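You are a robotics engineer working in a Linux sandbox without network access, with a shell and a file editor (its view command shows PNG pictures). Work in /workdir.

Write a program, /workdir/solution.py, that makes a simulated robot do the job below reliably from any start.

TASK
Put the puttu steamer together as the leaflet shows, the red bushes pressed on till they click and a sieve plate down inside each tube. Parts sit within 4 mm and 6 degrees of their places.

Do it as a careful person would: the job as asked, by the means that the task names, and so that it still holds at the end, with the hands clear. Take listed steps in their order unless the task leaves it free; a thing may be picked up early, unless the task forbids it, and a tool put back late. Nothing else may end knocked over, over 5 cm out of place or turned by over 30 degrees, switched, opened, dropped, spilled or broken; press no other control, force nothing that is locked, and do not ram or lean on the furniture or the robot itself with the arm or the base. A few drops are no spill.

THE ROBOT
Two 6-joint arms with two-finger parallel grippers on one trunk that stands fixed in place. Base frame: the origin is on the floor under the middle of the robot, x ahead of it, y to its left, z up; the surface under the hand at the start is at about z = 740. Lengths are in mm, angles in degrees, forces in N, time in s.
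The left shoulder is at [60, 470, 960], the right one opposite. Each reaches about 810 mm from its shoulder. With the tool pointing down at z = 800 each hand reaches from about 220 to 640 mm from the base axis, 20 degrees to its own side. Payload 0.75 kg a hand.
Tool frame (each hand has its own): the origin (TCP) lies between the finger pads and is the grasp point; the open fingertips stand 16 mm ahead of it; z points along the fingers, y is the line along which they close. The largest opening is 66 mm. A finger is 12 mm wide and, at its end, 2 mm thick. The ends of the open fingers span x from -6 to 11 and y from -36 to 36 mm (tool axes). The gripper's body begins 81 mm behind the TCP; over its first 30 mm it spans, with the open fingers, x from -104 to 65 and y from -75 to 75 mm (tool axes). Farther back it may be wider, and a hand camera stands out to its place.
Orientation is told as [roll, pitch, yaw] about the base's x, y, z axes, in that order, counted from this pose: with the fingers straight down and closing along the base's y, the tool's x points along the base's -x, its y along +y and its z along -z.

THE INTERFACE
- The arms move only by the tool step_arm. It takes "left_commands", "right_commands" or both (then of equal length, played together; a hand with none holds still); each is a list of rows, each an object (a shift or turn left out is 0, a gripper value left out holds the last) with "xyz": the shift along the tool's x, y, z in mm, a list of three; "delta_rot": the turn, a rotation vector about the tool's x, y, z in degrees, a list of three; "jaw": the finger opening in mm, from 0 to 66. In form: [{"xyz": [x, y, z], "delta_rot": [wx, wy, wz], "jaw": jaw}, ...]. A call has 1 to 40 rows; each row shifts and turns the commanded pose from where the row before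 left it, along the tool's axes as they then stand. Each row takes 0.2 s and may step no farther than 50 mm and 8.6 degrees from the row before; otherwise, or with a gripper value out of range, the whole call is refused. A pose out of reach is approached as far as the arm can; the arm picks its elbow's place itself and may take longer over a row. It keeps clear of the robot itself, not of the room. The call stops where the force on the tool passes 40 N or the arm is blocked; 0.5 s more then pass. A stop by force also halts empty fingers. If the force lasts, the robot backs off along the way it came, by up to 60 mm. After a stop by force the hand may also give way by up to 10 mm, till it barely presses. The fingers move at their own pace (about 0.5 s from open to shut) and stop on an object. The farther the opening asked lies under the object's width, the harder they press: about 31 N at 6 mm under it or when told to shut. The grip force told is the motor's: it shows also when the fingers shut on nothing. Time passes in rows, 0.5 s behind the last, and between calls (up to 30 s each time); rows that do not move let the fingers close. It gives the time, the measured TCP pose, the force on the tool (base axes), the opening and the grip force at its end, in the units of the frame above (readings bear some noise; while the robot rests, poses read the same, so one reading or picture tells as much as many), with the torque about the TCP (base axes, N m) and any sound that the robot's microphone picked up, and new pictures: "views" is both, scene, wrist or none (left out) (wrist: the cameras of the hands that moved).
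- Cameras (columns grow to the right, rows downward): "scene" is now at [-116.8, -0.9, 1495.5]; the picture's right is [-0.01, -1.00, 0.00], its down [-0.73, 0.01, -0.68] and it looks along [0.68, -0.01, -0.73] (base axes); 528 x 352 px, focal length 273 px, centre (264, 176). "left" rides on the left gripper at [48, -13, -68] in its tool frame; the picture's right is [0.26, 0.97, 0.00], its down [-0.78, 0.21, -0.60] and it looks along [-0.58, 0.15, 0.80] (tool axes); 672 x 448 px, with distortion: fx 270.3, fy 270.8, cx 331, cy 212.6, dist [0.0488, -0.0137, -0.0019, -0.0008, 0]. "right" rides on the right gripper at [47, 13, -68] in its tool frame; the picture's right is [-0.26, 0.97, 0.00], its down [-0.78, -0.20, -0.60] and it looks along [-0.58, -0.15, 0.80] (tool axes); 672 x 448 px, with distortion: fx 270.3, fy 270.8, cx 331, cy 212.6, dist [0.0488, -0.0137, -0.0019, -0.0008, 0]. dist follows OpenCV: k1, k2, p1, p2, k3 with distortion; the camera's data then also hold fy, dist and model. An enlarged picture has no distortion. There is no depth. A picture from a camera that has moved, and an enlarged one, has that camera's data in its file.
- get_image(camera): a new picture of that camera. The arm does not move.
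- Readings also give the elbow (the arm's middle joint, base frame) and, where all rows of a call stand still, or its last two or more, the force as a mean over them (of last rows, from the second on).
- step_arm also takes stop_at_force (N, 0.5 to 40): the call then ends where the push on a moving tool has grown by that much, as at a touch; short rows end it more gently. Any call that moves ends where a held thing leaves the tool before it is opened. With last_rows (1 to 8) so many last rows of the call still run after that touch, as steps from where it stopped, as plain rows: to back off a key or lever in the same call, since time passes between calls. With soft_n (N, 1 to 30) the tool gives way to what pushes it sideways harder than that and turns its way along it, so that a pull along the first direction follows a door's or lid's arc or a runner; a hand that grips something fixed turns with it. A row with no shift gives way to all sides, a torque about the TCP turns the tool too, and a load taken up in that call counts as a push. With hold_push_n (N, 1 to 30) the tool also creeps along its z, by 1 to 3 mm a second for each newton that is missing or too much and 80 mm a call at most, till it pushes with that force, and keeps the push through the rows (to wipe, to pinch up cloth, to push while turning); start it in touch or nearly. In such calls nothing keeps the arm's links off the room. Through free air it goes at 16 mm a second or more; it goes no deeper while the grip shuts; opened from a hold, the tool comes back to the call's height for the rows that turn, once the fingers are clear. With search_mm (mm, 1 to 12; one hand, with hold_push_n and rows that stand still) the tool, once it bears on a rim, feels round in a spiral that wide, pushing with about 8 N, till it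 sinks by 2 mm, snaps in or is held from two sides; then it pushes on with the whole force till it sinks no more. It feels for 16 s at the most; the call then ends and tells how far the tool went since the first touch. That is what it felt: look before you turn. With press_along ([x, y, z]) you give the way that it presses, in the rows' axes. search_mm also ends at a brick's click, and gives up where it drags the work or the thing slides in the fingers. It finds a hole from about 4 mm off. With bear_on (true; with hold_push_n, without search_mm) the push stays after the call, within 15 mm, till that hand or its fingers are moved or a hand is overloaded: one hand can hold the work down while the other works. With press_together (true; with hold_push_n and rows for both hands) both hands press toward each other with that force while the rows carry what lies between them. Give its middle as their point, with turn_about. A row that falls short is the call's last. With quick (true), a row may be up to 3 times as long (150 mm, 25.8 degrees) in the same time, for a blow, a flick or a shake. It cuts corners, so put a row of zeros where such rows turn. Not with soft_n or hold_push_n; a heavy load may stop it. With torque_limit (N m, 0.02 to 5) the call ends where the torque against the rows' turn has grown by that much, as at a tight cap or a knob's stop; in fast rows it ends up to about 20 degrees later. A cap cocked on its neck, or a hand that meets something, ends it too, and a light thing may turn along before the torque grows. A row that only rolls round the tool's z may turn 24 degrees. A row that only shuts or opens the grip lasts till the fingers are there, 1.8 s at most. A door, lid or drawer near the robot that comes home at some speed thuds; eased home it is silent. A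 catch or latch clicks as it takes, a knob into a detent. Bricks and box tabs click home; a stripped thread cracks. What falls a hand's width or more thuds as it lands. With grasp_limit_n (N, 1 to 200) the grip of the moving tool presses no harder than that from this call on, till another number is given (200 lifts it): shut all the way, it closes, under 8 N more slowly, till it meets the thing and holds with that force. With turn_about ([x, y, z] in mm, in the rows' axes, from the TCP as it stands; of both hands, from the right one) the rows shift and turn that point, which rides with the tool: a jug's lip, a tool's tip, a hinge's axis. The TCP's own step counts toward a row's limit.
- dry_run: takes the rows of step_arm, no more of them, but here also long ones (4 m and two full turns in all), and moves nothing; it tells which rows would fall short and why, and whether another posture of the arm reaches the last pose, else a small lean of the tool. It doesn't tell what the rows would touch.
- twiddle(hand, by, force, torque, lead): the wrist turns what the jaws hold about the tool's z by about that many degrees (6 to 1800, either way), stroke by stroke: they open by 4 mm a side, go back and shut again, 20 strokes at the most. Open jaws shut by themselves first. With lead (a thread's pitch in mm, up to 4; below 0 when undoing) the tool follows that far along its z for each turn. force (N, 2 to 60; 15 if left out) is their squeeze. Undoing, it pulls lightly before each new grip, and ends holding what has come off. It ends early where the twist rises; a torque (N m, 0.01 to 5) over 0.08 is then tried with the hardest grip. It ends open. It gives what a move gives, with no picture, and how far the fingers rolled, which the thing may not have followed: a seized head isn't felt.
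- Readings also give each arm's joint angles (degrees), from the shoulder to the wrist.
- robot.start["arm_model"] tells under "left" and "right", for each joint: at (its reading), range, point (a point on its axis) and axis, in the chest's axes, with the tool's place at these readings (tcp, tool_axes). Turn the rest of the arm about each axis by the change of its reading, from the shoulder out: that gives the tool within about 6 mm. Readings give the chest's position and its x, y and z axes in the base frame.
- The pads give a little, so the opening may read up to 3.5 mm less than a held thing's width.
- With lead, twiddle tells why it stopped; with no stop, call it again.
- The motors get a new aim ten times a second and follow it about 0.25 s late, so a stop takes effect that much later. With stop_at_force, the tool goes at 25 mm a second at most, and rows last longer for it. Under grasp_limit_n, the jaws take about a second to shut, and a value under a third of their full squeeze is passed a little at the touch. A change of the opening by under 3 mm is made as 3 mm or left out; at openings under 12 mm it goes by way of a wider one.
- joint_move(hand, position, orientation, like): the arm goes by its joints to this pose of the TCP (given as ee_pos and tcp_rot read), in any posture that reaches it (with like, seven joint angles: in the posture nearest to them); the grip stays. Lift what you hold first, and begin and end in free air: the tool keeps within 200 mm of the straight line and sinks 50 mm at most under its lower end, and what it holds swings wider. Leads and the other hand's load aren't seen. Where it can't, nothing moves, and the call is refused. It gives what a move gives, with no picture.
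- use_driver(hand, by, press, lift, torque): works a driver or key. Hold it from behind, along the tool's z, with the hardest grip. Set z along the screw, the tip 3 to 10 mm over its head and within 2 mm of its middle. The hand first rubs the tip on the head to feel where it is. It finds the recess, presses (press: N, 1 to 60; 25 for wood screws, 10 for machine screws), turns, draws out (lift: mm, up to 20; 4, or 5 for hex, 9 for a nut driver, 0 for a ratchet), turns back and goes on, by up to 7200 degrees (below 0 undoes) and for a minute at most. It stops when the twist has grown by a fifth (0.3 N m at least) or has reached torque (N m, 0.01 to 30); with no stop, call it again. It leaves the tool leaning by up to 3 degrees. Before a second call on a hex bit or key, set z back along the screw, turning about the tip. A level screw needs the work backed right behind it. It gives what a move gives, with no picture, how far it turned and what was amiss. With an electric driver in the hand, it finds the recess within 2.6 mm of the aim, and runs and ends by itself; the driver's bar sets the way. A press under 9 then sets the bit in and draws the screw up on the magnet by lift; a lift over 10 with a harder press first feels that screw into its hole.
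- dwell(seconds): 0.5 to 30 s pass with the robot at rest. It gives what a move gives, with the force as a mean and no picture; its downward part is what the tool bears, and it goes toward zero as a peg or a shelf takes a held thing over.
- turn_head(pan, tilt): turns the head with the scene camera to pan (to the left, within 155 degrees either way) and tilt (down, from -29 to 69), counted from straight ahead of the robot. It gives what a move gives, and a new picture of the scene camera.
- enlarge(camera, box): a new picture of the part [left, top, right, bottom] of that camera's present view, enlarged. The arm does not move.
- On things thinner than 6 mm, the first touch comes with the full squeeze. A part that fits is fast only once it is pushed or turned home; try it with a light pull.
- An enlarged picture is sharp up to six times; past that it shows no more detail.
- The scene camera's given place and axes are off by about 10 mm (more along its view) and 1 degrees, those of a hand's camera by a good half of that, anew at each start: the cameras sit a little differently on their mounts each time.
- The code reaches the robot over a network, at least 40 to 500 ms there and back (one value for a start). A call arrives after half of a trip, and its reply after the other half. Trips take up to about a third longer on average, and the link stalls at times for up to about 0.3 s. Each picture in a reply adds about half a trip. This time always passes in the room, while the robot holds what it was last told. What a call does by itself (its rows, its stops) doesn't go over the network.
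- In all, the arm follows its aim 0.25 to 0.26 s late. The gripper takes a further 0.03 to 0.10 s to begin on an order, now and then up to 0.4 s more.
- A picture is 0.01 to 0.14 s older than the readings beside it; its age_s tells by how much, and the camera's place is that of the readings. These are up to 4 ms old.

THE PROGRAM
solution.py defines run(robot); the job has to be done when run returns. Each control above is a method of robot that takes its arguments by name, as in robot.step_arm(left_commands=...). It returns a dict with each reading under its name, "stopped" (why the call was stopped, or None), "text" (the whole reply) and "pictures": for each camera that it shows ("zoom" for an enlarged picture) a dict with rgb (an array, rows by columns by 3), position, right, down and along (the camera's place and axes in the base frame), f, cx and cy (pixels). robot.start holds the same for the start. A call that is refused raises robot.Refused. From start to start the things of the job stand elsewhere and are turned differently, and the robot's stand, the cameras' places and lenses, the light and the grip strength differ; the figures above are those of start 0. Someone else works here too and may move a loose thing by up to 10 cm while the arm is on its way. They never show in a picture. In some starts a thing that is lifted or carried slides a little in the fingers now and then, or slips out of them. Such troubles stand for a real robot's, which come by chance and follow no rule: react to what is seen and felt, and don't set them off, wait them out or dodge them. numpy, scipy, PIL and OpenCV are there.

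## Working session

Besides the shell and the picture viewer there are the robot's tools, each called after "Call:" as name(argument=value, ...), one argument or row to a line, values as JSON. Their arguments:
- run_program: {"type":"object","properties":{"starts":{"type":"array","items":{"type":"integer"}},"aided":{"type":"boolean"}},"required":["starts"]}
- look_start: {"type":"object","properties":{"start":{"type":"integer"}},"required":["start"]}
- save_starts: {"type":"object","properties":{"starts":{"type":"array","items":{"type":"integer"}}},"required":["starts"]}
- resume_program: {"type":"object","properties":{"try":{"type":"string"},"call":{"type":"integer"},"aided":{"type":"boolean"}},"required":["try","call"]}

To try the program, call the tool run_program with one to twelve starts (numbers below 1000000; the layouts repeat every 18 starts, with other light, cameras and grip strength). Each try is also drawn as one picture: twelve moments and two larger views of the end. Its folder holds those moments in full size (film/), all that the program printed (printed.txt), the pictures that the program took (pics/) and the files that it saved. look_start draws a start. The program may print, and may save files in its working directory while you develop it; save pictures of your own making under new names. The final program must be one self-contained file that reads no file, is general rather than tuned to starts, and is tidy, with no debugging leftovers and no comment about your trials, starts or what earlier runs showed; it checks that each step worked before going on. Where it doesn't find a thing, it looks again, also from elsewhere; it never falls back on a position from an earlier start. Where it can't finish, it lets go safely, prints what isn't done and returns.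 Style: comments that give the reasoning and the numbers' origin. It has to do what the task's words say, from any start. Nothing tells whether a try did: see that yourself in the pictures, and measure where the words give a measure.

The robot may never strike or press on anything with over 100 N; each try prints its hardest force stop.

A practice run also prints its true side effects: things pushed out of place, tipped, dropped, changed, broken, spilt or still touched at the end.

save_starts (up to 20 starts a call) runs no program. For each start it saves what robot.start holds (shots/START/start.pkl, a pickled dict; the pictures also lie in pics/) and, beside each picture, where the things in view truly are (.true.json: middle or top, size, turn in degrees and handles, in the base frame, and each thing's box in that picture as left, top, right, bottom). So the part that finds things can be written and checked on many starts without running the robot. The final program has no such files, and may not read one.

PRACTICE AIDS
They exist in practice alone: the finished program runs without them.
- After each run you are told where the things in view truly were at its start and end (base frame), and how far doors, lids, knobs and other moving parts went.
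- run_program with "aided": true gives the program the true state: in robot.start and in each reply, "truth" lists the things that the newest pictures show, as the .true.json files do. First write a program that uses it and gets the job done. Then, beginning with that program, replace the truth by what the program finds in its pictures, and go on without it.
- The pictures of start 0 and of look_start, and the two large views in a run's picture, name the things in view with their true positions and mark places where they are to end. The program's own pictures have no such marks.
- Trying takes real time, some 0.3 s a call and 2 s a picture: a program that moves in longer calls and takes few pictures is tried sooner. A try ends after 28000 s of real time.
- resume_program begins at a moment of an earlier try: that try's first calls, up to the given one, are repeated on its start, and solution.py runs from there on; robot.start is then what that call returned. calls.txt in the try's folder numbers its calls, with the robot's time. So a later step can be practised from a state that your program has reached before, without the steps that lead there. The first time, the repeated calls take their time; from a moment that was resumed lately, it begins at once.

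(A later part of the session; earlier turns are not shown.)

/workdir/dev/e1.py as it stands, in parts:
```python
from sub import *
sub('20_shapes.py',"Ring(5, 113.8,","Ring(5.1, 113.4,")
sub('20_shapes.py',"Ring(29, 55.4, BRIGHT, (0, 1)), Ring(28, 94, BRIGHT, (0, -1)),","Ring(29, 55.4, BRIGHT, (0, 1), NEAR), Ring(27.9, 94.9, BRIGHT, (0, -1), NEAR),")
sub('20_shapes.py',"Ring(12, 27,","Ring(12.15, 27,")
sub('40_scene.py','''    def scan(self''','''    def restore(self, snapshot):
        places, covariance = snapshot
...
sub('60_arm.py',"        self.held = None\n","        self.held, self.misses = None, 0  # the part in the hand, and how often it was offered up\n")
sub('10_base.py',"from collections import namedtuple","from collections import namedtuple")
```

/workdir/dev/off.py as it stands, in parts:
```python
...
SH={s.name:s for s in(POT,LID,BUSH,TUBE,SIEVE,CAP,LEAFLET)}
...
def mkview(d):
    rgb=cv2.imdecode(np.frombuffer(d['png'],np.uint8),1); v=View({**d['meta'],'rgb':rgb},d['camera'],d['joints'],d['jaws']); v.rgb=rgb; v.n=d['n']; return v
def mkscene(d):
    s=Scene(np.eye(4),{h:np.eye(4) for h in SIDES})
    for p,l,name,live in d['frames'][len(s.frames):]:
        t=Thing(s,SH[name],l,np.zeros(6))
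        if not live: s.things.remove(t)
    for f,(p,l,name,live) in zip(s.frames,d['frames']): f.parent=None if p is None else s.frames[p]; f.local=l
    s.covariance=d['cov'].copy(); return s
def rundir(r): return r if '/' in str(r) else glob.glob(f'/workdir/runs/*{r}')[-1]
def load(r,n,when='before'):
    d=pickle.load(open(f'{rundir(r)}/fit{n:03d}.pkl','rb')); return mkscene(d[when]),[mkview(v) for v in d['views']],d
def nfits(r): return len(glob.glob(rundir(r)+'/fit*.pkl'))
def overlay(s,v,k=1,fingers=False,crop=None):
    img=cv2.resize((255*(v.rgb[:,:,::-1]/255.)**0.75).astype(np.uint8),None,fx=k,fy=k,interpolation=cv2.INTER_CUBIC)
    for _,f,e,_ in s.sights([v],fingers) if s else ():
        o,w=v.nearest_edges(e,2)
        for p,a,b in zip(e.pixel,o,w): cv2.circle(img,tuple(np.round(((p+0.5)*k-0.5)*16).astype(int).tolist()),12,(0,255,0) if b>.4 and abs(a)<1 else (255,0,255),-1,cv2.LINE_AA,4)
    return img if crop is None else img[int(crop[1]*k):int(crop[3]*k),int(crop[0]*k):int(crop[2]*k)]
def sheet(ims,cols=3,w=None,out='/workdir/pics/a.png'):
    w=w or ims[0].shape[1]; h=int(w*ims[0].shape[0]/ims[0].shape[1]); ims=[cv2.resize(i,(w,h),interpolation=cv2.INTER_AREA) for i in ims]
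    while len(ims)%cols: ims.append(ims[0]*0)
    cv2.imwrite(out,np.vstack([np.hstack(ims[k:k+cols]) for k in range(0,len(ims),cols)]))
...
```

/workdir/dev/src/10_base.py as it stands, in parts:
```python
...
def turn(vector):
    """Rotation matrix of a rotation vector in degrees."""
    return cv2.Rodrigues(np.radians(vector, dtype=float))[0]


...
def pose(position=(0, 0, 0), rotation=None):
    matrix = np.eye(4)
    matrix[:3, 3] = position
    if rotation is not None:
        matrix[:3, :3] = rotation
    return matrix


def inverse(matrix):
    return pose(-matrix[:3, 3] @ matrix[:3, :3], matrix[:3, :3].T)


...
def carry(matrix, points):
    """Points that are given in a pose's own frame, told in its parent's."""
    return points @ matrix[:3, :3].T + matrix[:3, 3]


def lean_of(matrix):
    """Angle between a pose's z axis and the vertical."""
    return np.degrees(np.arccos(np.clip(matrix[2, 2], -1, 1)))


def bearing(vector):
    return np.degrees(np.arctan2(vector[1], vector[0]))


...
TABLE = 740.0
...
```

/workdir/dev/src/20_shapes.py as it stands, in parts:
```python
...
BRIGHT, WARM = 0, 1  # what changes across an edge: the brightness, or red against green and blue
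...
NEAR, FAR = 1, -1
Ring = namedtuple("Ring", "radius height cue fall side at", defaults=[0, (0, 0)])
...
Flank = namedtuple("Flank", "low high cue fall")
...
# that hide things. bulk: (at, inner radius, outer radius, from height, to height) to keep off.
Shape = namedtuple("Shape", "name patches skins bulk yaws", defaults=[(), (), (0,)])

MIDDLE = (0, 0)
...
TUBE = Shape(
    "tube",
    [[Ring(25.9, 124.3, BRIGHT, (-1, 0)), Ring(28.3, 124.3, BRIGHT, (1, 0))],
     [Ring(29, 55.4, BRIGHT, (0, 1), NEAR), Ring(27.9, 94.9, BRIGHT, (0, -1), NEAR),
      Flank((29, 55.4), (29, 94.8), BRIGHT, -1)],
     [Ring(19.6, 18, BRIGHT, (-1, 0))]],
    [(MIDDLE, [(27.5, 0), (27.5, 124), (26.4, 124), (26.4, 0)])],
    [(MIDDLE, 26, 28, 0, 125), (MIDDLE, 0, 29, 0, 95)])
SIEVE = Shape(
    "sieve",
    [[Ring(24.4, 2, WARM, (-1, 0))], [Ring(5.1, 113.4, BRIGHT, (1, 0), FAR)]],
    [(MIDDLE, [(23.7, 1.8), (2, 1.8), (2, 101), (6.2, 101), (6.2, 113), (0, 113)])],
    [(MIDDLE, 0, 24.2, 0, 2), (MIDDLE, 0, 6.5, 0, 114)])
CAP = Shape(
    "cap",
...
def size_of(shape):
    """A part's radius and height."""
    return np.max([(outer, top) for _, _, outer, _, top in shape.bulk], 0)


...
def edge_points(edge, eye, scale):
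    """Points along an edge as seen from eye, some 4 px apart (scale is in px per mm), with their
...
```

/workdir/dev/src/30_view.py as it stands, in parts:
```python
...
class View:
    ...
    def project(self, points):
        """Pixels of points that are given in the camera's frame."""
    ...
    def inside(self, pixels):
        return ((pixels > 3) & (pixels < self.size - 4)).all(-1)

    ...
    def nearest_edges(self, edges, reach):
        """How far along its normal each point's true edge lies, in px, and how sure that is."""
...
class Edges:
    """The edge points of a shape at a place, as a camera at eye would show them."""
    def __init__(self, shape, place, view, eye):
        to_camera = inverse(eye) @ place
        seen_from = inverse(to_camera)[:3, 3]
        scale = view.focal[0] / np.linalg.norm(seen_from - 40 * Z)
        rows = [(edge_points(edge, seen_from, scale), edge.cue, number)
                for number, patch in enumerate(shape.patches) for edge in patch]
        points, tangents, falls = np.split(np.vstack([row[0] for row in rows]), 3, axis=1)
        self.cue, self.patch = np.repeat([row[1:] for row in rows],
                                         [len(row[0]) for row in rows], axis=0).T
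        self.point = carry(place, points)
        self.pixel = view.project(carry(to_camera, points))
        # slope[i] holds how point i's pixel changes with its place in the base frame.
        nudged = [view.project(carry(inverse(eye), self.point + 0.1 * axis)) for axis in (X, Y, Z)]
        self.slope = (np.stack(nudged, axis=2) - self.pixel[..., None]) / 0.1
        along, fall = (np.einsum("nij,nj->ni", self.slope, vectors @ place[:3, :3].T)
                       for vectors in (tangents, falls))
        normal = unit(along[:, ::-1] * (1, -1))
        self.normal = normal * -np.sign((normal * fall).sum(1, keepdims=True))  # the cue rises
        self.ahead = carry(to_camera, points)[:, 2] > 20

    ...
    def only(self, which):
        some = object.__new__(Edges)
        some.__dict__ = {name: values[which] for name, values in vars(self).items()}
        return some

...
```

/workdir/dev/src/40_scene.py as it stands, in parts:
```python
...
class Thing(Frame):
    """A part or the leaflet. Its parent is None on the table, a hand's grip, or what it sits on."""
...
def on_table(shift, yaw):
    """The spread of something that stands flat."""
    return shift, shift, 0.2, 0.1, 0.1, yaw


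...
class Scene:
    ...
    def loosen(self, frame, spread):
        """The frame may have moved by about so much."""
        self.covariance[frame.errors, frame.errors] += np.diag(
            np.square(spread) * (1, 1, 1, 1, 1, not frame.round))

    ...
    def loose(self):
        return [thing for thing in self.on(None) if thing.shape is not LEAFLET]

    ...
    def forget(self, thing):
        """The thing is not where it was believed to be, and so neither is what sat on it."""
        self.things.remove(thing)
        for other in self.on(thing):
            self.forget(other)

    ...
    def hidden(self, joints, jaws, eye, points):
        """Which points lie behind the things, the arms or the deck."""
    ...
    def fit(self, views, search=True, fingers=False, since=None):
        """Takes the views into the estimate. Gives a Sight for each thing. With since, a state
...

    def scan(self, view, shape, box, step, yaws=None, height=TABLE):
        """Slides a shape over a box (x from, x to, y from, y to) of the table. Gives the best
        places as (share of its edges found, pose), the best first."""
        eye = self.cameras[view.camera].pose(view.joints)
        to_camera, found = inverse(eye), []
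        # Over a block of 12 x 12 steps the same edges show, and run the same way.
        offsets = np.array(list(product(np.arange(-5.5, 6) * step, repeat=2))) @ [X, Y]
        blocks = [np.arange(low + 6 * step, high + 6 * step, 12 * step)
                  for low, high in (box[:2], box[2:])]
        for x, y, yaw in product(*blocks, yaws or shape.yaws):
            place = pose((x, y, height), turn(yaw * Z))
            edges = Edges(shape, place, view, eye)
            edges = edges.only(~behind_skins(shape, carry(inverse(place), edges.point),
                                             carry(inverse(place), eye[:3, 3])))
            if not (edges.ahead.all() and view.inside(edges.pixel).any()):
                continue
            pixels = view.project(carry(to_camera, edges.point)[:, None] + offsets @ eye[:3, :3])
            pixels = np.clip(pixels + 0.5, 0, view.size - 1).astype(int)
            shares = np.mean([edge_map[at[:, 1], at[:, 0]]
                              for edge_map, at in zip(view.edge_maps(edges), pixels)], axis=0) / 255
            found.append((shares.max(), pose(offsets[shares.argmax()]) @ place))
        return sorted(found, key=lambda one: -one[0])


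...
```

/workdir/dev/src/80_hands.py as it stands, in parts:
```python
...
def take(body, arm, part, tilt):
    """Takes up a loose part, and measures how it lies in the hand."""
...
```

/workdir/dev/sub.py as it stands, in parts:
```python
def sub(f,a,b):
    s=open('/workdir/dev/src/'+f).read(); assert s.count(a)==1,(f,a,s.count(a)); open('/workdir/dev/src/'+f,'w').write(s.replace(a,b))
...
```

Call:
run_program(
  starts=[34,41,3,4,9,0],
  aided=true,
)

```text
start 34: the program ran to its end; ended at 2169 s after 1657 calls; force stops 0; side effects: none; picture: runs/036_start34/film.png
truly, at the start (base frame, mm): steamer pot middle [499.0, 77.0, 780.0], turned -88.0 degrees; nozzle lid middle [542.0, 322.0, 762.0], turned -108.0 degrees; puttu tube middle [536.0, -118.0, 803.0], turned -77.0 degrees; sieve plate middle [538.0, -314.0, 797.0], turned 76.0 degrees; vented cap middle [317.0, -21.0, 760.0], turned 174.0 degrees; puttu tube middle [431.0, -226.0, 803.0], turned 87.0 degrees; sieve plate middle [349.0, -293.0, 797.0], turned 99.0 degrees; vented cap middle [412.0, -102.0, 760.0], turned -71.0 degrees; puttu tube middle [548.0, -232.0, 803.0], turned -67.0 degrees; sieve plate middle [693.0, -274.0, 797.0], turned 66.0 degrees; vented cap middle [296.0, -400.0, 760.0], turned 179.0 degrees; rubber bush middle [338.0, 87.0, 747.0], turned -93.0 degrees; rubber bush middle [413.0, 498.0, 747.0], turned 47.0 degrees; rubber bush middle [367.0, 353.0, 747.0], turned -41.0 degrees
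truly, at the end (base frame, mm): steamer pot middle [499.0, 77.0, 780.0], turned -88.0 degrees; nozzle lid middle [499.0, 78.0, 834.0], turned -105.0 degrees; puttu tube middle [599.0, 178.0, 768.0], turned 9.0 degrees; sieve plate middle [483.0, 641.0, 755.0], turned 79.0 degrees; vented cap middle [317.0, -21.0, 760.0], turned 174.0 degrees; puttu tube middle [487.0, 123.0, 886.0], turned -167.0 degrees; sieve plate middle [349.0, -293.0, 797.0], turned 99.0 degrees; vented cap middle [412.0, -102.0, 760.0], turned -71.0 degrees; puttu tube middle [465.0, 45.0, 886.0], turned -6.0 degrees; sieve plate middle [693.0, -274.0, 797.0], turned 66.0 degrees; vented cap middle [296.0, -400.0, 760.0], turned 179.0 degrees; rubber bush middle [544.0, 66.0, 832.0], turned -123.0 degrees
the lid slipped out of the fingers
the bush slipped out of the fingers
the bush slipped out of the fingers
the tube slipped out of the fingers
the tube slipped out of the fingers
the tube slipped out of the fingers
the tube slipped out of the fingers
the sieve slipped out of the fingers
the tube is not where it was
the sieve slipped out of the fingers
a tube is not found
not in place: tube (1 of 3), cap (3 of 3), sieve (3 of 3)
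cpu 383 calls 1657 MB 282

start 41: the program ran to its end; ended at 1877 s after 1654 calls; force stops 0; side effects: none; picture: runs/036_start41/film.png
truly, at the start (base frame, mm): steamer pot middle [496.0, 65.0, 780.0], turned -89.0 degrees; nozzle lid middle [560.0, 285.0, 762.0], turned -70.0 degrees; puttu tube middle [632.0, -206.0, 803.0], turned -38.0 degrees; sieve plate middle [477.0, -121.0, 797.0], turned -28.0 degrees; vented cap middle [357.0, -87.0, 760.0], turned 44.0 degrees; puttu tube middle [701.0, -76.0, 803.0], turned 141.0 degrees; sieve plate middle [568.0, -89.0, 797.0], turned 146.0 degrees; vented cap middle [446.0, -250.0, 760.0], turned -98.0 degrees; puttu tube middle [732.0, -334.0, 803.0], turned 103.0 degrees; sieve plate middle [536.0, -331.0, 797.0], turned -167.0 degrees; vented cap middle [494.0, -454.0, 760.0], turned -17.0 degrees; rubber bush middle [377.0, 244.0, 747.0], turned 22.0 degrees; rubber bush middle [366.0, 381.0, 747.0], turned -50.0 degrees; rubber bush middle [473.0, 446.0, 747.0], turned -141.0 degrees
truly, at the end (base frame, mm): steamer pot middle [496.0, 65.0, 780.0], turned -89.0 degrees; nozzle lid middle [496.0, 67.0, 834.0], turned -113.0 degrees; puttu tube middle [540.0, 49.0, 886.0], turned 21.0 degrees; vented cap middle [540.0, 49.0, 960.0], turned 118.0 degrees; puttu tube middle [458.0, 38.0, 886.0], turned 147.0 degrees; vented cap middle [490.0, 113.0, 960.0], turned -23.0 degrees; puttu tube middle [490.0, 113.0, 886.0], turned 87.0 degrees; vented cap middle [458.0, 38.0, 960.0], turned -32.0 degrees
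the lid slipped out of the fingers
the bush slipped out of the fingers
the bush slipped out of the fingers
the tube slipped out of the fingers
the tube slipped out of the fingers
the tube slipped out of the fingers
the sieve slipped out of the fingers
the cap slipped out of the fingers
the cap slipped out of the fingers
the cap slipped out of the fingers
the steamer is put together
cpu 294 calls 1654 MB 281

start 3: the program ran to its end; ended at 1856 s after 1206 calls; force stops 0; side effects: none; picture: runs/036_start3/film.png
truly, at the start (base frame, mm): steamer pot middle [380.0, 67.0, 780.0], turned 101.0 degrees; nozzle lid middle [430.0, 333.0, 762.0], turned -21.0 degrees; puttu tube middle [617.0, -10.0, 803.0], turned -162.0 degrees; sieve plate middle [453.0, -354.0, 797.0], turned 4.0 degrees; vented cap middle [495.0, -149.0, 760.0], turned -166.0 degrees; puttu tube middle [387.0, -157.0, 803.0], turned -150.0 degrees; sieve plate middle [322.0, -258.0, 797.0], turned -27.0 degrees; vented cap middle [513.0, -263.0, 760.0], turned -19.0 degrees; puttu tube middle [717.0, -130.0, 803.0], turned 32.0 degrees; sieve plate middle [257.0, -379.0, 797.0], turned 4.0 degrees; vented cap middle [343.0, -403.0, 760.0], turned -23.0 degrees; rubber bush middle [272.0, 220.0, 747.0], turned 8.0 degrees; rubber bush middle [273.0, 294.0, 747.0], turned 105.0 degrees; rubber bush middle [236.0, 405.0, 747.0], turned 24.0 degrees; leaflet middle [700.0, 278.0, 873.0], turned -97.0 degrees
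truly, at the end (base frame, mm): steamer pot middle [380.0, 67.0, 780.0], turned 101.0 degrees; nozzle lid middle [380.0, 67.0, 834.0], turned -51.0 degrees; puttu tube middle [387.0, 20.0, 886.0], turned -121.0 degrees; sieve plate middle [533.0, -322.0, 755.0], turned -98.0 degrees; vented cap middle [495.0, -149.0, 760.0], turned -166.0 degrees; puttu tube middle [416.0, 96.0, 886.0], turned -74.0 degrees; sieve plate middle [322.0, -258.0, 797.0], turned -27.0 degrees; vented cap middle [513.0, -263.0, 760.0], turned -19.0 degrees; puttu tube middle [336.0, 84.0, 886.0], turned 31.0 degrees; sieve plate middle [257.0, -379.0, 797.0], turned 4.0 degrees; vented cap middle [343.0, -403.0, 760.0], turned -23.0 degrees; rubber bush middle [417.0, 96.0, 832.0], turned 63.0 degrees; rubber bush middle [387.0, 20.0, 832.0], turned 31.0 degrees; rubber bush middle [336.0, 84.0, 832.0], turned 158.0 degrees
the bush slipped out of the fingers
the bush slipped out of the fingers
the bush slipped out of the fingers
the tube slipped out of the fingers
the tube slipped out of the fingers
the sieve slipped out of the fingers
the sieve slipped out of the fingers
the sieve is not where it was
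the sieve is not where it was
the fingers missed the sieve
the sieve is not where it was
the sieve is not where it was
the sieve is not where it was
the sieve is not where it was
the sieve is not where it was
the fingers missed the sieve
the sieve is not where it was
not in place: cap (3 of 3), sieve (3 of 3)
cpu 417 calls 1206 MB 281

start 4: the program ran to its end; ended at 1326 s after 995 calls; force stops 0; side effects: none; picture: runs/036_start4/film.png
truly, at the start (base frame, mm): steamer pot middle [348.0, 41.0, 780.0], turned -179.0 degrees; nozzle lid middle [466.0, 278.0, 762.0], turned -71.0 degrees; puttu tube middle [601.0, -253.0, 803.0], turned -70.0 degrees; sieve plate middle [440.0, -106.0, 797.0], turned -160.0 degrees; vented cap middle [321.0, -119.0, 760.0], turned -66.0 degrees; puttu tube middle [692.0, -279.0, 803.0], turned -76.0 degrees; sieve plate middle [332.0, -352.0, 797.0], turned 153.0 degrees; vented cap middle [396.0, -267.0, 760.0], turned 98.0 degrees; puttu tube middle [532.0, -114.0, 803.0], turned -160.0 degrees; sieve plate middle [486.0, -275.0, 797.0], turned 34.0 degrees; vented cap middle [255.0, -228.0, 760.0], turned 171.0 degrees; rubber bush middle [540.0, 13.0, 747.0], turned 80.0 degrees; rubber bush middle [276.0, 348.0, 747.0], turned 148.0 degrees; rubber bush middle [444.0, 475.0, 747.0], turned -127.0 degrees
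truly, at the end (base frame, mm): steamer pot middle [348.0, 41.0, 780.0], turned -179.0 degrees; nozzle lid middle [347.0, 40.0, 834.0], turned -146.0 degrees; puttu tube middle [269.0, -96.0, 767.0], turned -82.0 degrees; sieve plate middle [440.0, -106.0, 797.0], turned -160.0 degrees; vented cap middle [329.0, -143.0, 760.0], turned -56.0 degrees; puttu tube middle [692.0, -279.0, 803.0], turned -76.0 degrees; sieve plate middle [332.0, -352.0, 797.0], turned 153.0 degrees; vented cap middle [396.0, -267.0, 760.0], turned 98.0 degrees; puttu tube middle [492.0, -47.0, 768.0], turned -149.0 degrees; sieve plate middle [486.0, -275.0, 797.0], turned 34.0 degrees; vented cap middle [255.0, -228.0, 760.0], turned 171.0 degrees; rubber bush middle [300.0, 36.0, 832.0], turned -179.0 degrees; rubber bush middle [367.0, 82.0, 832.0], turned 73.0 degrees; rubber bush middle [374.0, 1.0, 832.0], turned -139.0 degrees
the lid slipped out of the fingers
the lid slipped out of the fingers
the bush does not sit right
the bush slipped out of the fingers
the bush slipped out of the fingers
the bush slipped out of the fingers
the tube slipped out of the fingers
a tube is not found
not in place: tube (3 of 3), cap (3 of 3), sieve (3 of 3)
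cpu 219 calls 995 MB 280

start 9: the program ran to its end; ended at 1430 s after 948 calls; force stops 0; side effects: none; picture: runs/036_start9/film.png
truly, at the start (base frame, mm): steamer pot middle [421.0, 200.0, 780.0], turned -168.0 degrees; nozzle lid middle [453.0, 511.0, 762.0], turned 14.0 degrees; puttu tube middle [678.0, 104.0, 803.0], turned 19.0 degrees; sieve plate middle [594.0, 110.0, 797.0], turned 90.0 degrees; vented cap middle [401.0, 2.0, 760.0], turned 174.0 degrees; puttu tube middle [321.0, 5.0, 803.0], turned 94.0 degrees; sieve plate middle [503.0, -16.0, 797.0], turned -18.0 degrees; vented cap middle [497.0, -286.0, 760.0], turned 94.0 degrees; puttu tube middle [456.0, -124.0, 803.0], turned 12.0 degrees; sieve plate middle [262.0, -95.0, 797.0], turned 158.0 degrees; vented cap middle [658.0, -138.0, 760.0], turned 74.0 degrees; rubber bush middle [253.0, 263.0, 747.0], turned 109.0 degrees; rubber bush middle [270.0, 111.0, 747.0], turned -101.0 degrees; rubber bush middle [242.0, 541.0, 747.0], turned -23.0 degrees; leaflet middle [733.0, 435.0, 873.0], turned -77.0 degrees
truly, at the end (base frame, mm): steamer pot middle [421.0, 200.0, 780.0], turned -169.0 degrees; nozzle lid middle [420.0, 201.0, 834.0], turned -62.0 degrees; puttu tube middle [678.0, 104.0, 803.0], turned 19.0 degrees; sieve plate middle [594.0, 110.0, 797.0], turned 90.0 degrees; vented cap middle [401.0, 2.0, 760.0], turned 174.0 degrees; puttu tube middle [462.0, 222.0, 886.0], turned 124.0 degrees; sieve plate middle [503.0, -16.0, 797.0], turned -18.0 degrees; vented cap middle [497.0, -286.0, 760.0], turned 94.0 degrees; puttu tube middle [376.0, -156.0, 768.0], turned -49.0 degrees; sieve plate middle [262.0, -95.0, 797.0], turned 158.0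 degrees; vented cap middle [658.0, -138.0, 760.0], turned 74.0 degrees; rubber bush middle [419.0, 154.0, 832.0], turned -176.0 degrees; rubber bush middle [380.0, 226.0, 832.0], turned -174.0 degrees
the lid slipped out of the fingers
the lid slipped out of the fingers
the bush slipped out of the fingers
the bush slipped out of the fingers
the left arm stopped: stopped in row 6 (left hand): the held thing left the tool; the commanded pose is now the measured one
a tube is not found
not in place: tube (2 of 3), cap (3 of 3), sieve (3 of 3)
cpu 192 calls 948 MB 277

start 0: the program ran to its end; ended at 1563 s after 1274 calls; force stops 0; side effects: none; picture: runs/036_start0/film.png
truly, at the start (base frame, mm): steamer pot middle [428.0, -15.0, 780.0], turned -97.0 degrees; nozzle lid middle [437.0, 246.0, 762.0], turned -6.0 degrees; puttu tube middle [633.0, -431.0, 803.0], turned -139.0 degrees; sieve plate middle [602.0, -107.0, 797.0], turned -65.0 degrees; vented cap middle [423.0, -475.0, 760.0], turned -76.0 degrees; puttu tube middle [489.0, -278.0, 803.0], turned 39.0 degrees; sieve plate middle [398.0, -309.0, 797.0], turned 66.0 degrees; vented cap middle [434.0, -184.0, 760.0], turned -171.0 degrees; puttu tube middle [308.0, -447.0, 803.0], turned -180.0 degrees; sieve plate middle [260.0, -289.0, 797.0], turned 99.0 degrees; vented cap middle [251.0, -45.0, 760.0], turned 167.0 degrees; rubber bush middle [230.0, 175.0, 747.0], turned -178.0 degrees; rubber bush middle [265.0, 52.0, 747.0], turned 95.0 degrees; rubber bush middle [267.0, 408.0, 747.0], turned 168.0 degrees; leaflet middle [667.0, 292.0, 873.0], turned -85.0 degrees
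truly, at the end (base frame, mm): steamer pot middle [427.0, -15.0, 780.0], turned -97.0 degrees; nozzle lid middle [427.0, -17.0, 834.0], turned 24.0 degrees; puttu tube middle [473.0, -21.0, 886.0], turned -125.0 degrees; sieve plate middle [474.0, -21.0, 901.0], turned -50.0 degrees; vented cap middle [423.0, -475.0, 760.0], turned -76.0 degrees; puttu tube middle [408.0, 27.0, 886.0], turned 116.0 degrees; sieve plate middle [343.0, -244.0, 755.0], turned 28.0 degrees; vented cap middle [434.0, -184.0, 760.0], turned -171.0 degrees; puttu tube middle [400.0, -54.0, 886.0], turned 136.0 degrees; sieve plate middle [260.0, -289.0, 797.0], turned 99.0 degrees; vented cap middle [251.0, -45.0, 760.0], turned 167.0 degrees
the lid slipped out of the fingers
the bush slipped out of the fingers
the tube slipped out of the fingers
the tube slipped out of the fingers
the tube stays 20 mm over its place
the tube slipped out of the fingers
the right arm stopped: stopped in row 4 (right hand): the held thing left the tool; the commanded pose is now the measured one
a sieve is not found
not in place: cap (3 of 3), sieve (2 of 3)
cpu 241 calls 1274 MB 303
```

```bash
cd /workdir; grep -h -E "WRIST|FLIPPED" runs/036_*/debug.txt | sort | uniq -c | sort -rn | head -8; for s in 9 0; do echo == $s; grep -B6 -A2 -E "TROUBLE.*held thing left" runs/036_start$s/debug.txt | cut -c1-170 | sed 's/np.float64//g'; n=$(grep -E "TROUBLE.*held thing left" runs/036_start$s/debug.txt | sed 's/\[\([0-9]*\)\].*/\1/'); awk -v n=$n '$1>=n-2 && $1<=n+2' runs/036_start$s/replies.txt | cut -c1-200; done; for s in 34 3 4; do echo == $s; grep -E "FORCED|truth \[\(|heard: thud" runs/036_start$s/debug.txt | grep -v -E "bush|lid" | cut -c1-150 | uniq -f1 | head -14; done
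```

```text
== 9
[698] route tube [ 450. -126.] 3.4 left 43 [415. 152. 822.]
[704] fit100 tube err[-2.3 -0.4 -0.1] true tilt 0 foot [740.0, 865.0] lean 0.1 z 740.0 | *tube:0.79/223
[717] fit101 tube err[-2.4 -0.4 -0.1] true tilt 0 foot [740.0, 865.0] lean 0.1 z 740.0 | *tube:0.48/198
[731] width 55.4 off [-0.86  0.05 -0.29]
[740] fit102 tube err[-2.7 -0.8  0.3] true tilt 1 foot [786.0, 912.0] lean 0.4 z 786.4 | *tube:0.72/310
[741] >> stopped in row 6 (left hand): the held thing left the tool; the commanded pose is now the measured one
[741] TROUBLE the left arm stopped: stopped in row 6 (left hand): the held thing left the tool; the commanded pose is now the measured one
[760] at seat? tube Sight(due=(364.0), found=(37.742085456848145)) [0. 0. 0.] 0.0
[845] truth [('tube', [376.0, -156.0, 768.0], 90)]
740 dwell t=1047.0 l:[448.8, -130.1, 901.2] F[1.7, -1.7, -5.6] w55.4 g33.2 r:[255.4, -443.4, 1132.0] F[-1.1, 0.0, 0.6] w65.9 g0.0
741 step_arm t=1050.3 l:[421.8, -82.7, 1008.0] F[-1.3, 2.4, -1.2] w0.0 g26.1 r:[255.4, -443.4, 1132.0] F[0.0, -0.3, -0.1] w65.9 g0.0
742 dwell t=1052.1 l:[421.8, -82.8, 1008.2] F[-1.2, 1.7, -0.2] w0.0 g25.8 r:[255.4, -443.4, 1132.0] F[-0.2, -0.1, 0.8] w65.9 g0.1
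743 step_arm t=1053.3 l:[421.8, -82.9, 1008.3] F[-0.6, 1.8, -0.3] w15.0 g0.0 r:[255.4, -443.4, 1132.0] F[-0.5, 0.9, 0.0] w65.9 g0.0
== 0
[1027] route sieve [ 401. -312.] 8.0 right 11 [270.  60. 740.]
[1033] fit154 sieve err[-0.3  0.  -0.2] true tilt 0 foot [740.0, 854.0] lean 0.1 z 740.0 | *sieve:1.00/114
[1046] fit155 sieve err[-0.2  0.  -0.2] true tilt 0 foot [740.0, 854.0] lean 0.1 z 740.0 | *sieve:0.97/74
[1053] width 11.5 off [0.41 0.77 0.  ]
[1062] fit156 sieve err[ 0.1 -0.1 -0.8] true tilt 0 foot [787.0, 901.0] lean 0.3 z 786.5 | *sieve:1.00/120 tube:0.00/15
[1063] >> stopped in row 4 (right hand): the held thing left the tool; the commanded pose is now the measured one
[1063] TROUBLE the right arm stopped: stopped in row 4 (right hand): the held thing left the tool; the commanded pose is now the measured one
[1086] at seat? sieve Sight(due=(26.0), found=(12.001139163970947)) [0. 0. 0.] 0.0
[1171] truth [('sieve', [343.0, -244.0, 755.0], 99)]
1062 dwell t=1241.4 l:[241.1, 464.3, 1140.8] F[0.4, 0.7, -0.2] w37.5 g0.1 r:[401.2, -310.3, 904.9] F[0.0, -0.4, -4.1] w11.5 g31.5
1063 step_arm t=1244.1 l:[241.1, 464.3, 1140.8] F[-0.8, 0.2, 0.2] w37.5 g0.1 r:[401.3, -310.5, 991.8] F[1.0, 0.2, 1.8] w0.0 g24.0
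1064 dwell t=1245.7 l:[241.1, 464.3, 1140.8] F[0.2, -0.5, 0.1] w37.5 g0.1 r:[401.3, -310.5, 991.6] F[1.2, 0.7, 0.7] w0.0 g24.1
1065 step_arm t=1246.5 l:[241.1, 464.3, 1140.8] F[0.0, -0.9, 0.2] w37.5 g0.1 r:[401.2, -310.5, 991.5] F[1.7, 0.0, 0.9] w14.9 g0.0
== 34
[783] FORCED SLIP at rise up tube 33
[907] FORCED SLIP at rise up tube 34
[972] FORCED SLIP tube [-0.25 -0.62 45.09]
[1052] FORCED SLIP tube [ 0.52 -0.06 32.99]
[1191] FORCED SLIP sieve [  0.73   0.75 121.55]
[1361] truth [('tube', [599.0, 178.0, 768.0], 90), ('sieve', [234.0, 457.0, 1083.0], 17)]
[1434] >> heard: thud
[1554] truth [('tube', [599.0, 178.0, 768.0], 90), ('sieve', [483.0, 641.0, 755.0], 99)]
== 3
[628] FORCED SLIP at rise up tube 16
[646] FORCED SLIP tube [-0.36  2.01 43.23]
[725] FORCED SLIP tube [-0.44  1.39 45.18]
[786] FORCED SLIP at rise up sieve 29
[836] FORCED SLIP at rise up sieve 34
[862] truth [('sieve', [533.0, -322.0, 755.0], 99)]
== 4
[757] FORCED SLIP at rise up tube 22
[773] FORCED SLIP tube [-0.32  0.13 48.3 ]
[888] truth [('tube', [269.0, -96.0, 767.0], 90), ('tube', [492.0, -47.0, 768.0], 90)]
```

```bash
cd /workdir/dev; cat > /tmp/a.py <<'EOF'
exec(open('/workdir/dev/off.py').read())
cases=[('036_start34',(599,178,768)),('036_start34',(483,641,755)),('036_start4',(269,-96,767)),('036_start4',(492,-47,768)),('036_start9',(376,-156,768)),('035_start34',(462,-77,768)),('036_start3',(533,-322,755)),('036_start0',(343,-244,755))]
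ims=[]; found={}
for r,p in cases:
    p=np.array(p,float); got={'scene':None,'hand':(1e9,None)}
    for n in range(nfits(r),max(nfits(r)-75,0),-1):
        d=pickle.load(open(f'{rundir(r)}/fit{n:03d}.pkl','rb'))
        if not any(np.linalg.norm(np.array(t['centre'])-p)<4 for t in d['truth']) and len(d['views'][0]['png'])<9e5: continue
        if d['views'][0]['camera']=='scene' and (got['scene'] is not None): continue
        s=mkscene(d['after']); v=mkview(d['views'][0]); eye=s.cameras[v.camera].pose(v.joints); c=carry(inverse(eye),p); px=v.project(c)
        if c[2]<20 or not v.inside(px): continue
        h=int(95*v.focal[0]/np.linalg.norm(c)); im=cv2.getRectSubPix(overlay(None,v),(2*h,2*h),tuple(map(float,px))); im=cv2.resize(im,(300,300),interpolation=cv2.INTER_CUBIC)
        if v.camera=='scene':
            if v.size[0]>1500: got['scene']=im; found[r,tuple(p)]=n
        elif np.linalg.norm(c)<got['hand'][0] and not s.hidden(v.joints,v.jaws,eye[:3,3],p[None])[0]: got['hand']=(np.linalg.norm(c),im)
    ims+=[got['scene'] if got['scene'] is not None else np.zeros((300,300,3),np.uint8),got['hand'][1] if got['hand'][1] is not None else np.zeros((300,300,3),np.uint8)]
print(list(found.values())); sheet(ims,4)
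EOF
python3 /tmp/a.py; cd ..; awk -F'[][]' '$2>=1185 && $2<=1362' runs/036_start34/debug.txt | cut -c1-150 | sed 's/np.float64//g' | head -24
```

```text
[336, 336, 208, 208, 168, 245, 363, 222]
[1189] fit185 sieve err[ 2.6 -0.2  0.3] true tilt 1 foot [988.0, 1104.0] lean 1.3 z 988.8 | *sieve:0.27/59
[1191] FORCED SLIP sieve [  0.73   0.75 121.55]
[1193] TROUBLE the sieve slipped out of the fingers
[1217] at seat? sieve Sight(due=(25.0), found=(23.0)) [ 5.89 21.75  3.51] 11.847603889329655
[1217] sits sieve [ 5.89 21.75  3.51] 11.8
[1217] truth []
[1218] route sieve [534.  79.] 22.4 left 43 [545.  57. 843.]
[1224] fit209 sieve err[-4.4  9.5  1.7] true tilt 0 foot [844.0, 958.0] lean 13.1 z 846.7 | *sieve:0.73/36
[1229] fit210 sieve err[-4.9  9.7  2.1] true tilt 0 foot [844.0, 958.0] lean 13.4 z 847.2 | bush:0.09/22 bush:0.10/38 *sieve:0.46/66
[1243] fit211 sieve err[-5.   9.7  2.2] true tilt 0 foot [844.0, 958.0] lean 13.3 z 847.3 | *sieve:0.92/13
[1250] width 11.6 off [-2.33 -0.11 -1.38]
[1259] fit212 sieve err[-6.   9.4  2.2] true tilt 1 foot [891.0, 1006.0] lean 13.4 z 894.4 | tube:0.38/266 *sieve:0.16/12
[1264] fit213 sieve err[-9.7  2.9 -1.1] true tilt 15 foot [994.0, 1118.0] lean 2.3 z 997.5 | tube:0.13/175 tube:0.28/153 *sieve:0.04/60
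[1264] TROUBLE the tube is not where it was
[1279] unseen tube [545.  57.] Sight(due=(126.0), found=(14.564861297607422))
[1361] truth [('tube', [599.0, 178.0, 768.0], 90), ('sieve', [234.0, 457.0, 1083.0], 17)]
```

View /workdir/pics/a.png

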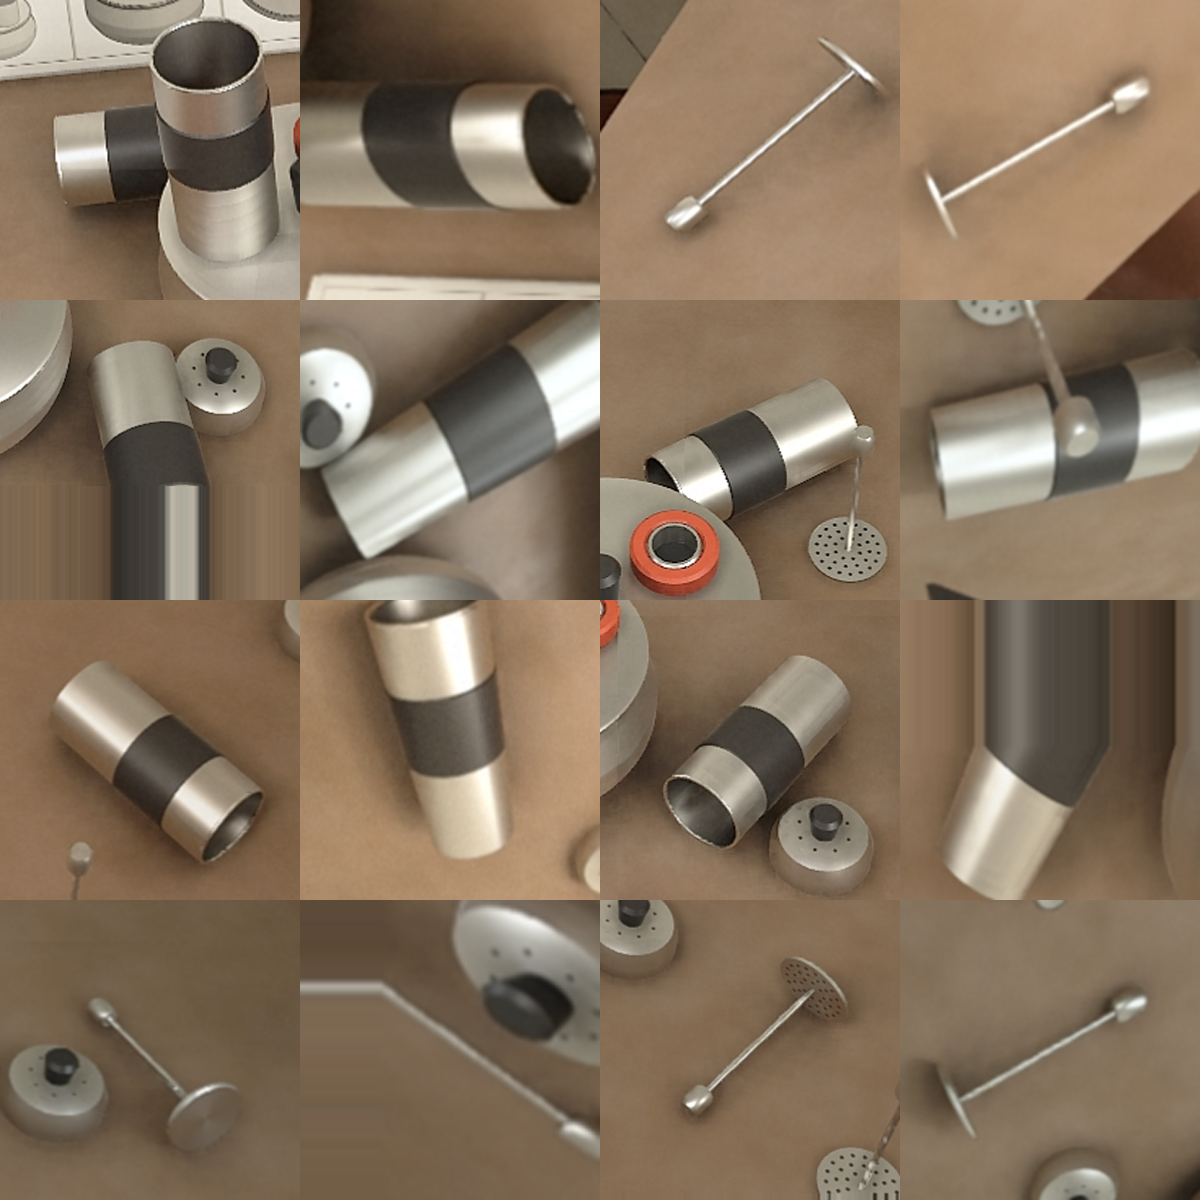

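```bash
cd /workdir/dev; cp -r src src_036
python3 - <<'EOF'
import sys; sys.path.insert(0,'/workdir/dev')
from sub import *
f='10_base.py'
sub(f,'''def bearing(vector):''','''def lies(place):
    """Whether a part at that place is on its side."""
    return lean_of(place) > 45


def bearing(vector):''')
f='20_shapes.py'
sub(f,'''Shape = namedtuple("Shape", "name patches skins bulk yaws", defaults=[(), (), (0,)])
''','''# The tall parts may topple when they slip. toppled: the patches that show then, when their steel
# mirrors the ceiling. rest: their pose then, from the table under their middle.
Shape = namedtuple("Shape", "name patches skins bulk yaws toppled rest",
                   defaults=[(), (), (0,), (), None])
''')
sub(f,'''    [(MIDDLE, 26, 28, 0, 125), (MIDDLE, 0, 29, 0, 95)])
''','''    [(MIDDLE, 26, 28, 0, 125), (MIDDLE, 0, 29, 0, 95)],
    toppled=[[Ring(29, 55.4, BRIGHT, (0, 1), NEAR), Ring(29, 94.9, BRIGHT, (0, -1), NEAR),
              Flank((29, 55.4), (29, 94.8), BRIGHT, -1),
              Ring(28, 0, BRIGHT, (0, -1), NEAR), Ring(28, 0, WARM, (0, 1), NEAR),
              Ring(28, 125, BRIGHT, (0, 1), NEAR), Ring(28, 125, WARM, (0, -1), NEAR),
              Flank((28, 0), (28, 55), WARM, -1), Flank((28, 95), (28, 125), WARM, -1),
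              Flank((28, 0), (28, 55), BRIGHT, 1), Flank((28, 95), (28, 125), BRIGHT, 1),
              Ring(25.9, 124.3, BRIGHT, (-1, 0)), Ring(25.9, 0.7, BRIGHT, (-1, 0))]],
    rest=pose((-62, 0, 28.5), turn(90 * Y)))
''')
sub(f,'''    [(MIDDLE, 0, 24.2, 0, 2), (MIDDLE, 0, 6.5, 0, 114)])
''','''    [(MIDDLE, 0, 24.2, 0, 2), (MIDDLE, 0, 6.5, 0, 114)],
    toppled=[[Flank((2.05, 2), (2.05, 101), BRIGHT, 1), Flank((2.05, 2), (2.05, 101), WARM, -1),
              Ring(24.4, 1, WARM, (-1, 0)), Ring(24.4, 1, BRIGHT, (1, 0)),
              Flank((6.5, 101), (6.5, 114), BRIGHT, 1), Flank((6.5, 101), (6.5, 114), WARM, -1),
              Ring(5.5, 114, BRIGHT, (0, 1), NEAR), Ring(5.5, 114, WARM, (0, -1), NEAR)]],
    rest=pose((-56, 0, 23.9), turn(99 * Y)))
''')
f='30_view.py'
sub(f,'''        rows = [(edge_points(edge, seen_from, scale), edge.cue, number)
                for number, patch in enumerate(shape.patches) for edge in patch]
''','''        patches = shape.toppled if shape.toppled and lies(place) else shape.patches
        rows = [(edge_points(edge, seen_from, scale), edge.cue, number)
                for number, patch in enumerate(patches) for edge in patch]
''')
f='40_scene.py'
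sub(f,'''        self.covariance[frame.errors, frame.errors] += np.diag(
''','''        if isinstance(frame, Thing) and frame.parent is None and lies(frame.local):
            spread = np.take(spread, (2, 1, 0, 5, 4, 3))  # its x has taken the place of its z
        self.covariance[frame.errors, frame.errors] += np.diag(
''')
sub(f,'''    def scan(self, view, shape, box, step, yaws=None, height=TABLE):
        """Slides a shape over a box (x from, x to, y from, y to) of the table. Gives the best
        places as (share of its edges found, pose), the best first."""
''','''    def scan(self, view, shape, box, step, yaws=None, height=TABLE, rest=np.eye(4)):
        """Slides a shape over a box (x from, x to, y from, y to) of the table. Gives the best
        places as (share of its edges found, pose), the best first."""
''')
sub(f,'''place = pose((x, y, height), turn(yaw * Z))''','''place = pose((x, y, height), turn(yaw * Z)) @ rest''')
EOF
cat > x/lying_data.py <<'EOF'
exec(open('/workdir/dev/off.py').read())
cases=[('036_start34',TUBE,(599,178,768)),('036_start34',SIEVE,(483,641,755)),('036_start4',TUBE,(269,-96,767)),('036_start4',TUBE,(492,-47,768)),('036_start9',TUBE,(376,-156,768)),('035_start34',TUBE,(462,-77,768)),('036_start3',SIEVE,(533,-322,755)),('036_start0',SIEVE,(343,-244,755))]
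out=[]
for r,sh,p in cases:
    p=np.array(p,float); vs=[]; head=False
    for n in range(nfits(r),max(nfits(r)-(60 if r!='036_start3' else 200),0),-1):
        d=pickle.load(open(f'{rundir(r)}/fit{n:03d}.pkl','rb')); w=d['views'][0]
        big=len(w['png'])>9e5
        if w['camera']=='scene' and (head or not big): continue
        if not big and not any(np.linalg.norm(np.array(t['centre'])-p)<4 for t in d['truth']): continue
        if any(w['n']==x[1]['n'] for x in vs): continue
        s=mkscene(d['after']); v=mkview(w); eye=s.cameras[v.camera].pose(v.joints); c=carry(inverse(eye),p); px=v.project(c)
        if c[2]<20 or c[2]>500 and not big or not ((px>40)&(px<v.size-40)).all() or s.hidden(v.joints,v.jaws,eye[:3,3],p[None])[0] and not big: continue
        head|=big; vs.append((d['after'],w))
        if len(vs)>=6 and head: break
    print(r,sh.name,len(vs),head); out.append((r,sh.name,p,vs))
pickle.dump(out,open('/workdir/dev/lying.pkl','wb'))
EOF
python3 x/lying_data.py
cat > /tmp/a.py <<'EOF'
exec(open('/workdir/dev/off.py').read())
import time
D=pickle.load(open('/workdir/dev/lying.pkl','rb')); ims=[]; stat={}
for r,name,p,vs in D:
    sh=SH[name]
    for k,(sd,w) in enumerate(vs):
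        s=mkscene(sd); v=mkview(w)
        for t in list(s.loose()):
            if t.shape is sh and np.linalg.norm(t.pose()[:2,3]-p[:2])<70 and r=='036_start3': s.forget(t)
        share,P=s.scan(v,sh,(p[0]-12,p[0]+12,p[1]-12,p[1]+12),2,yaws=range(0,360,3),rest=sh.rest)[0]
        t=Thing(s,sh,P,on_table(3,3)); sg=s.fit([v])[t]; P=t.pose(); print(r,name,v.camera,round(share,2),round(sg.share,2),int(sg.due),round(bearing(P[:,2])),(carry(P,size_of(sh)[1]/2*Z)-p).round())
        eye=s.cameras[v.camera].pose(v.joints)
        for i,e in enumerate(sh.toppled[0]):
            E=Edges(sh._replace(toppled=[[e]]),P,v,eye)
            if len(E): E=E.only(v.inside(E.pixel)&~s.hidden(v.joints,v.jaws,eye[:3,3],E.point))
            if len(E):
                o,su=v.nearest_edges(E,3); stat.setdefault((name,i),[]).append((len(E),(su*(abs(o)<1)).sum(),(su*o).sum(),su.sum()))
        if k<2:
            c=carry(inverse(eye),p); px=v.project(c); h=int(85*v.focal[0]/np.linalg.norm(c)); K=3 if v.camera!='scene' else 2
            ims.append(cv2.resize(cv2.getRectSubPix(overlay(s,v,K),(2*h*K,2*h*K),tuple(map(float,px*K))),(300,300),interpolation=cv2.INTER_AREA))
for (name,i),x in stat.items():
    x=np.array(x); print(name,i,SH[name].toppled[0][i][:4],int(x[:,0].sum()),'found %.2f'%(x[:,1].sum()/x[:,0].sum()),'off %.2f'%(x[:,2].sum()/x[:,3].sum()))
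sheet(ims,4)
EOF
python3 /tmp/a.py
```

```text
036_start34 tube 5 True
036_start34 sieve 6 True
036_start4 tube 5 False
036_start4 tube 6 True
036_start9 tube 6 True
035_start34 tube 4 True
036_start3 sieve 1 True
036_start0 sieve 6 True
036_start34 tube left 0.78 0.7 159 99 [-0. -7.  0.]
036_start34 tube left 0.2 0.14 60 -142 [-11.  -1.   0.]
036_start34 tube scene 0.49 0.62 116 99 [ 0. -8.  0.]
036_start34 tube left 0.78 0.68 159 99 [-1. -7.  0.]
036_start34 tube left 0.18 0.12 63 -142 [-8. -1.  0.]
036_start34 sieve left 0.76 0.68 140 144 [ 1. -7. -0.]
036_start34 sieve left 0.8 0.65 180 144 [ 3. -8. -0.]
036_start34 sieve left 0.77 0.52 130 144 [ 2. -6. -0.]
036_start34 sieve left 0.8 0.79 80 145 [ 3. -9.  0.]
036_start34 sieve scene 0.83 0.69 156 146 [ 4. -8. -0.]
036_start34 sieve left 0.71 0.67 142 144 [ 1. -7. -0.]
036_start4 tube right 0.82 0.63 182 -171 [-4. -1.  1.]
036_start4 tube left 0.52 0.39 96 -171 [-4.  7.  2.]
036_start4 tube right 0.68 0.7 158 -171 [-5. -1.  1.]
036_start4 tube right 0.83 0.66 182 -171 [-4. -1.  1.]
036_start4 tube left 0.52 0.42 96 -171 [-4.  4.  2.]
036_start4 tube right 0.69 0.71 137 121 [-5. -3.  0.]
036_start4 tube right 0.79 0.71 207 121 [-5. -3.  0.]
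036_start4 tube left 0.66 0.36 143 122 [-5. -1.  0.]
036_start4 tube right 0.86 0.77 35 121 [-6. -3.  0.]
036_start4 tube scene 0.69 0.79 219 121 [-6. -1.  0.]
036_start4 tube right 0.69 0.64 144 120 [-4. -3.  0.]
036_start9 tube right 0.61 0.58 140 -140 [-6. -3.  0.]
036_start9 tube right 0.73 0.35 226 -139 [-7. -1.  0.]
036_start9 tube left 0.78 0.61 117 -140 [-7. -0.  0.]
036_start9 tube right 0.81 0.58 175 -140 [-7. -2.  0.]
036_start9 tube right 0.7 0.64 145 -140 [-7. -2.  0.]
036_start9 tube scene 0.81 0.75 267 -139 [-7. -2.  0.]
035_start34 tube right 0.62 0.5 157 140 [ 2. -7.  0.]
035_start34 tube left 0.64 0.7 118 141 [ 0. -5.  0.]
035_start34 tube scene 0.87 0.75 279 140 [ 0. -6.  0.]
035_start34 tube right 0.63 0.55 155 140 [ 2. -7.  0.]
036_start3 sieve scene 0.83 0.72 158 19 [-6.  2. -0.]
036_start0 sieve right 0.82 0.75 154 129 [ 3. -3.  0.]
036_start0 sieve right 0.83 0.73 134 129 [ 2. -3. -0.]
036_start0 sieve right 0.8 0.76 136 129 [ 2. -3.  0.]
036_start0 sieve scene 0.79 0.71 206 129 [ 3. -3. -0.]
036_start0 sieve right 0.82 0.78 156 129 [ 3. -3. -0.]
036_start0 sieve right 0.84 0.72 134 130 [ 2. -3.  0.]
tube 0 (29, 55.4, 0, (0, 1)) 367 found 0.72 off -0.13
tube 1 (29, 94.9, 0, (0, -1)) 360 found 0.62 off 0.29
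tube 2 ((29, 55.4), (29, 94.8), 0, -1) 344 found 0.35 off -1.05
tube 3 (28, 0, 0, (0, -1)) 242 found 0.76 off 0.19
tube 4 (28, 0, 1, (0, 1)) 242 found 0.76 off 0.11
tube 5 (28, 125, 0, (0, 1)) 313 found 0.59 off -0.56
tube 6 (28, 125, 1, (0, -1)) 313 found 0.41 off 0.75
tube 7 ((28, 0), (28, 55), 1, -1) 396 found 0.67 off -0.19
tube 8 ((28, 95), (28, 125), 1, -1) 239 found 0.52 off 0.08
tube 9 ((28, 0), (28, 55), 0, 1) 396 found 0.71 off 0.30
tube 10 ((28, 95), (28, 125), 0, 1) 239 found 0.66 off 0.14
tube 11 (25.9, 124.3, 0, (-1, 0)) 380 found 0.68 off -0.29
sieve 0 ((2.05, 2), (2.05, 101), 0, 1) 482 found 0.91 off 0.55
sieve 1 ((2.05, 2), (2.05, 101), 1, -1) 482 found 0.98 off 0.04
sieve 2 (24.4, 1, 1, (-1, 0)) 263 found 0.53 off 0.11
sieve 3 (24.4, 1, 0, (1, 0)) 263 found 0.51 off 0.25
sieve 4 ((6.5, 101), (6.5, 114), 0, 1) 76 found 0.15 off 1.27
sieve 5 ((6.5, 101), (6.5, 114), 1, -1) 76 found 0.33 off -0.94
sieve 6 (5.5, 114, 0, (0, 1)) 132 found 0.44 off 0.49
sieve 7 (5.5, 114, 1, (0, -1)) 132 found 0.47 off 0.07
tube 12 (25.9, 0.7, 0, (-1, 0)) 104 found 0.22 off -1.38
```

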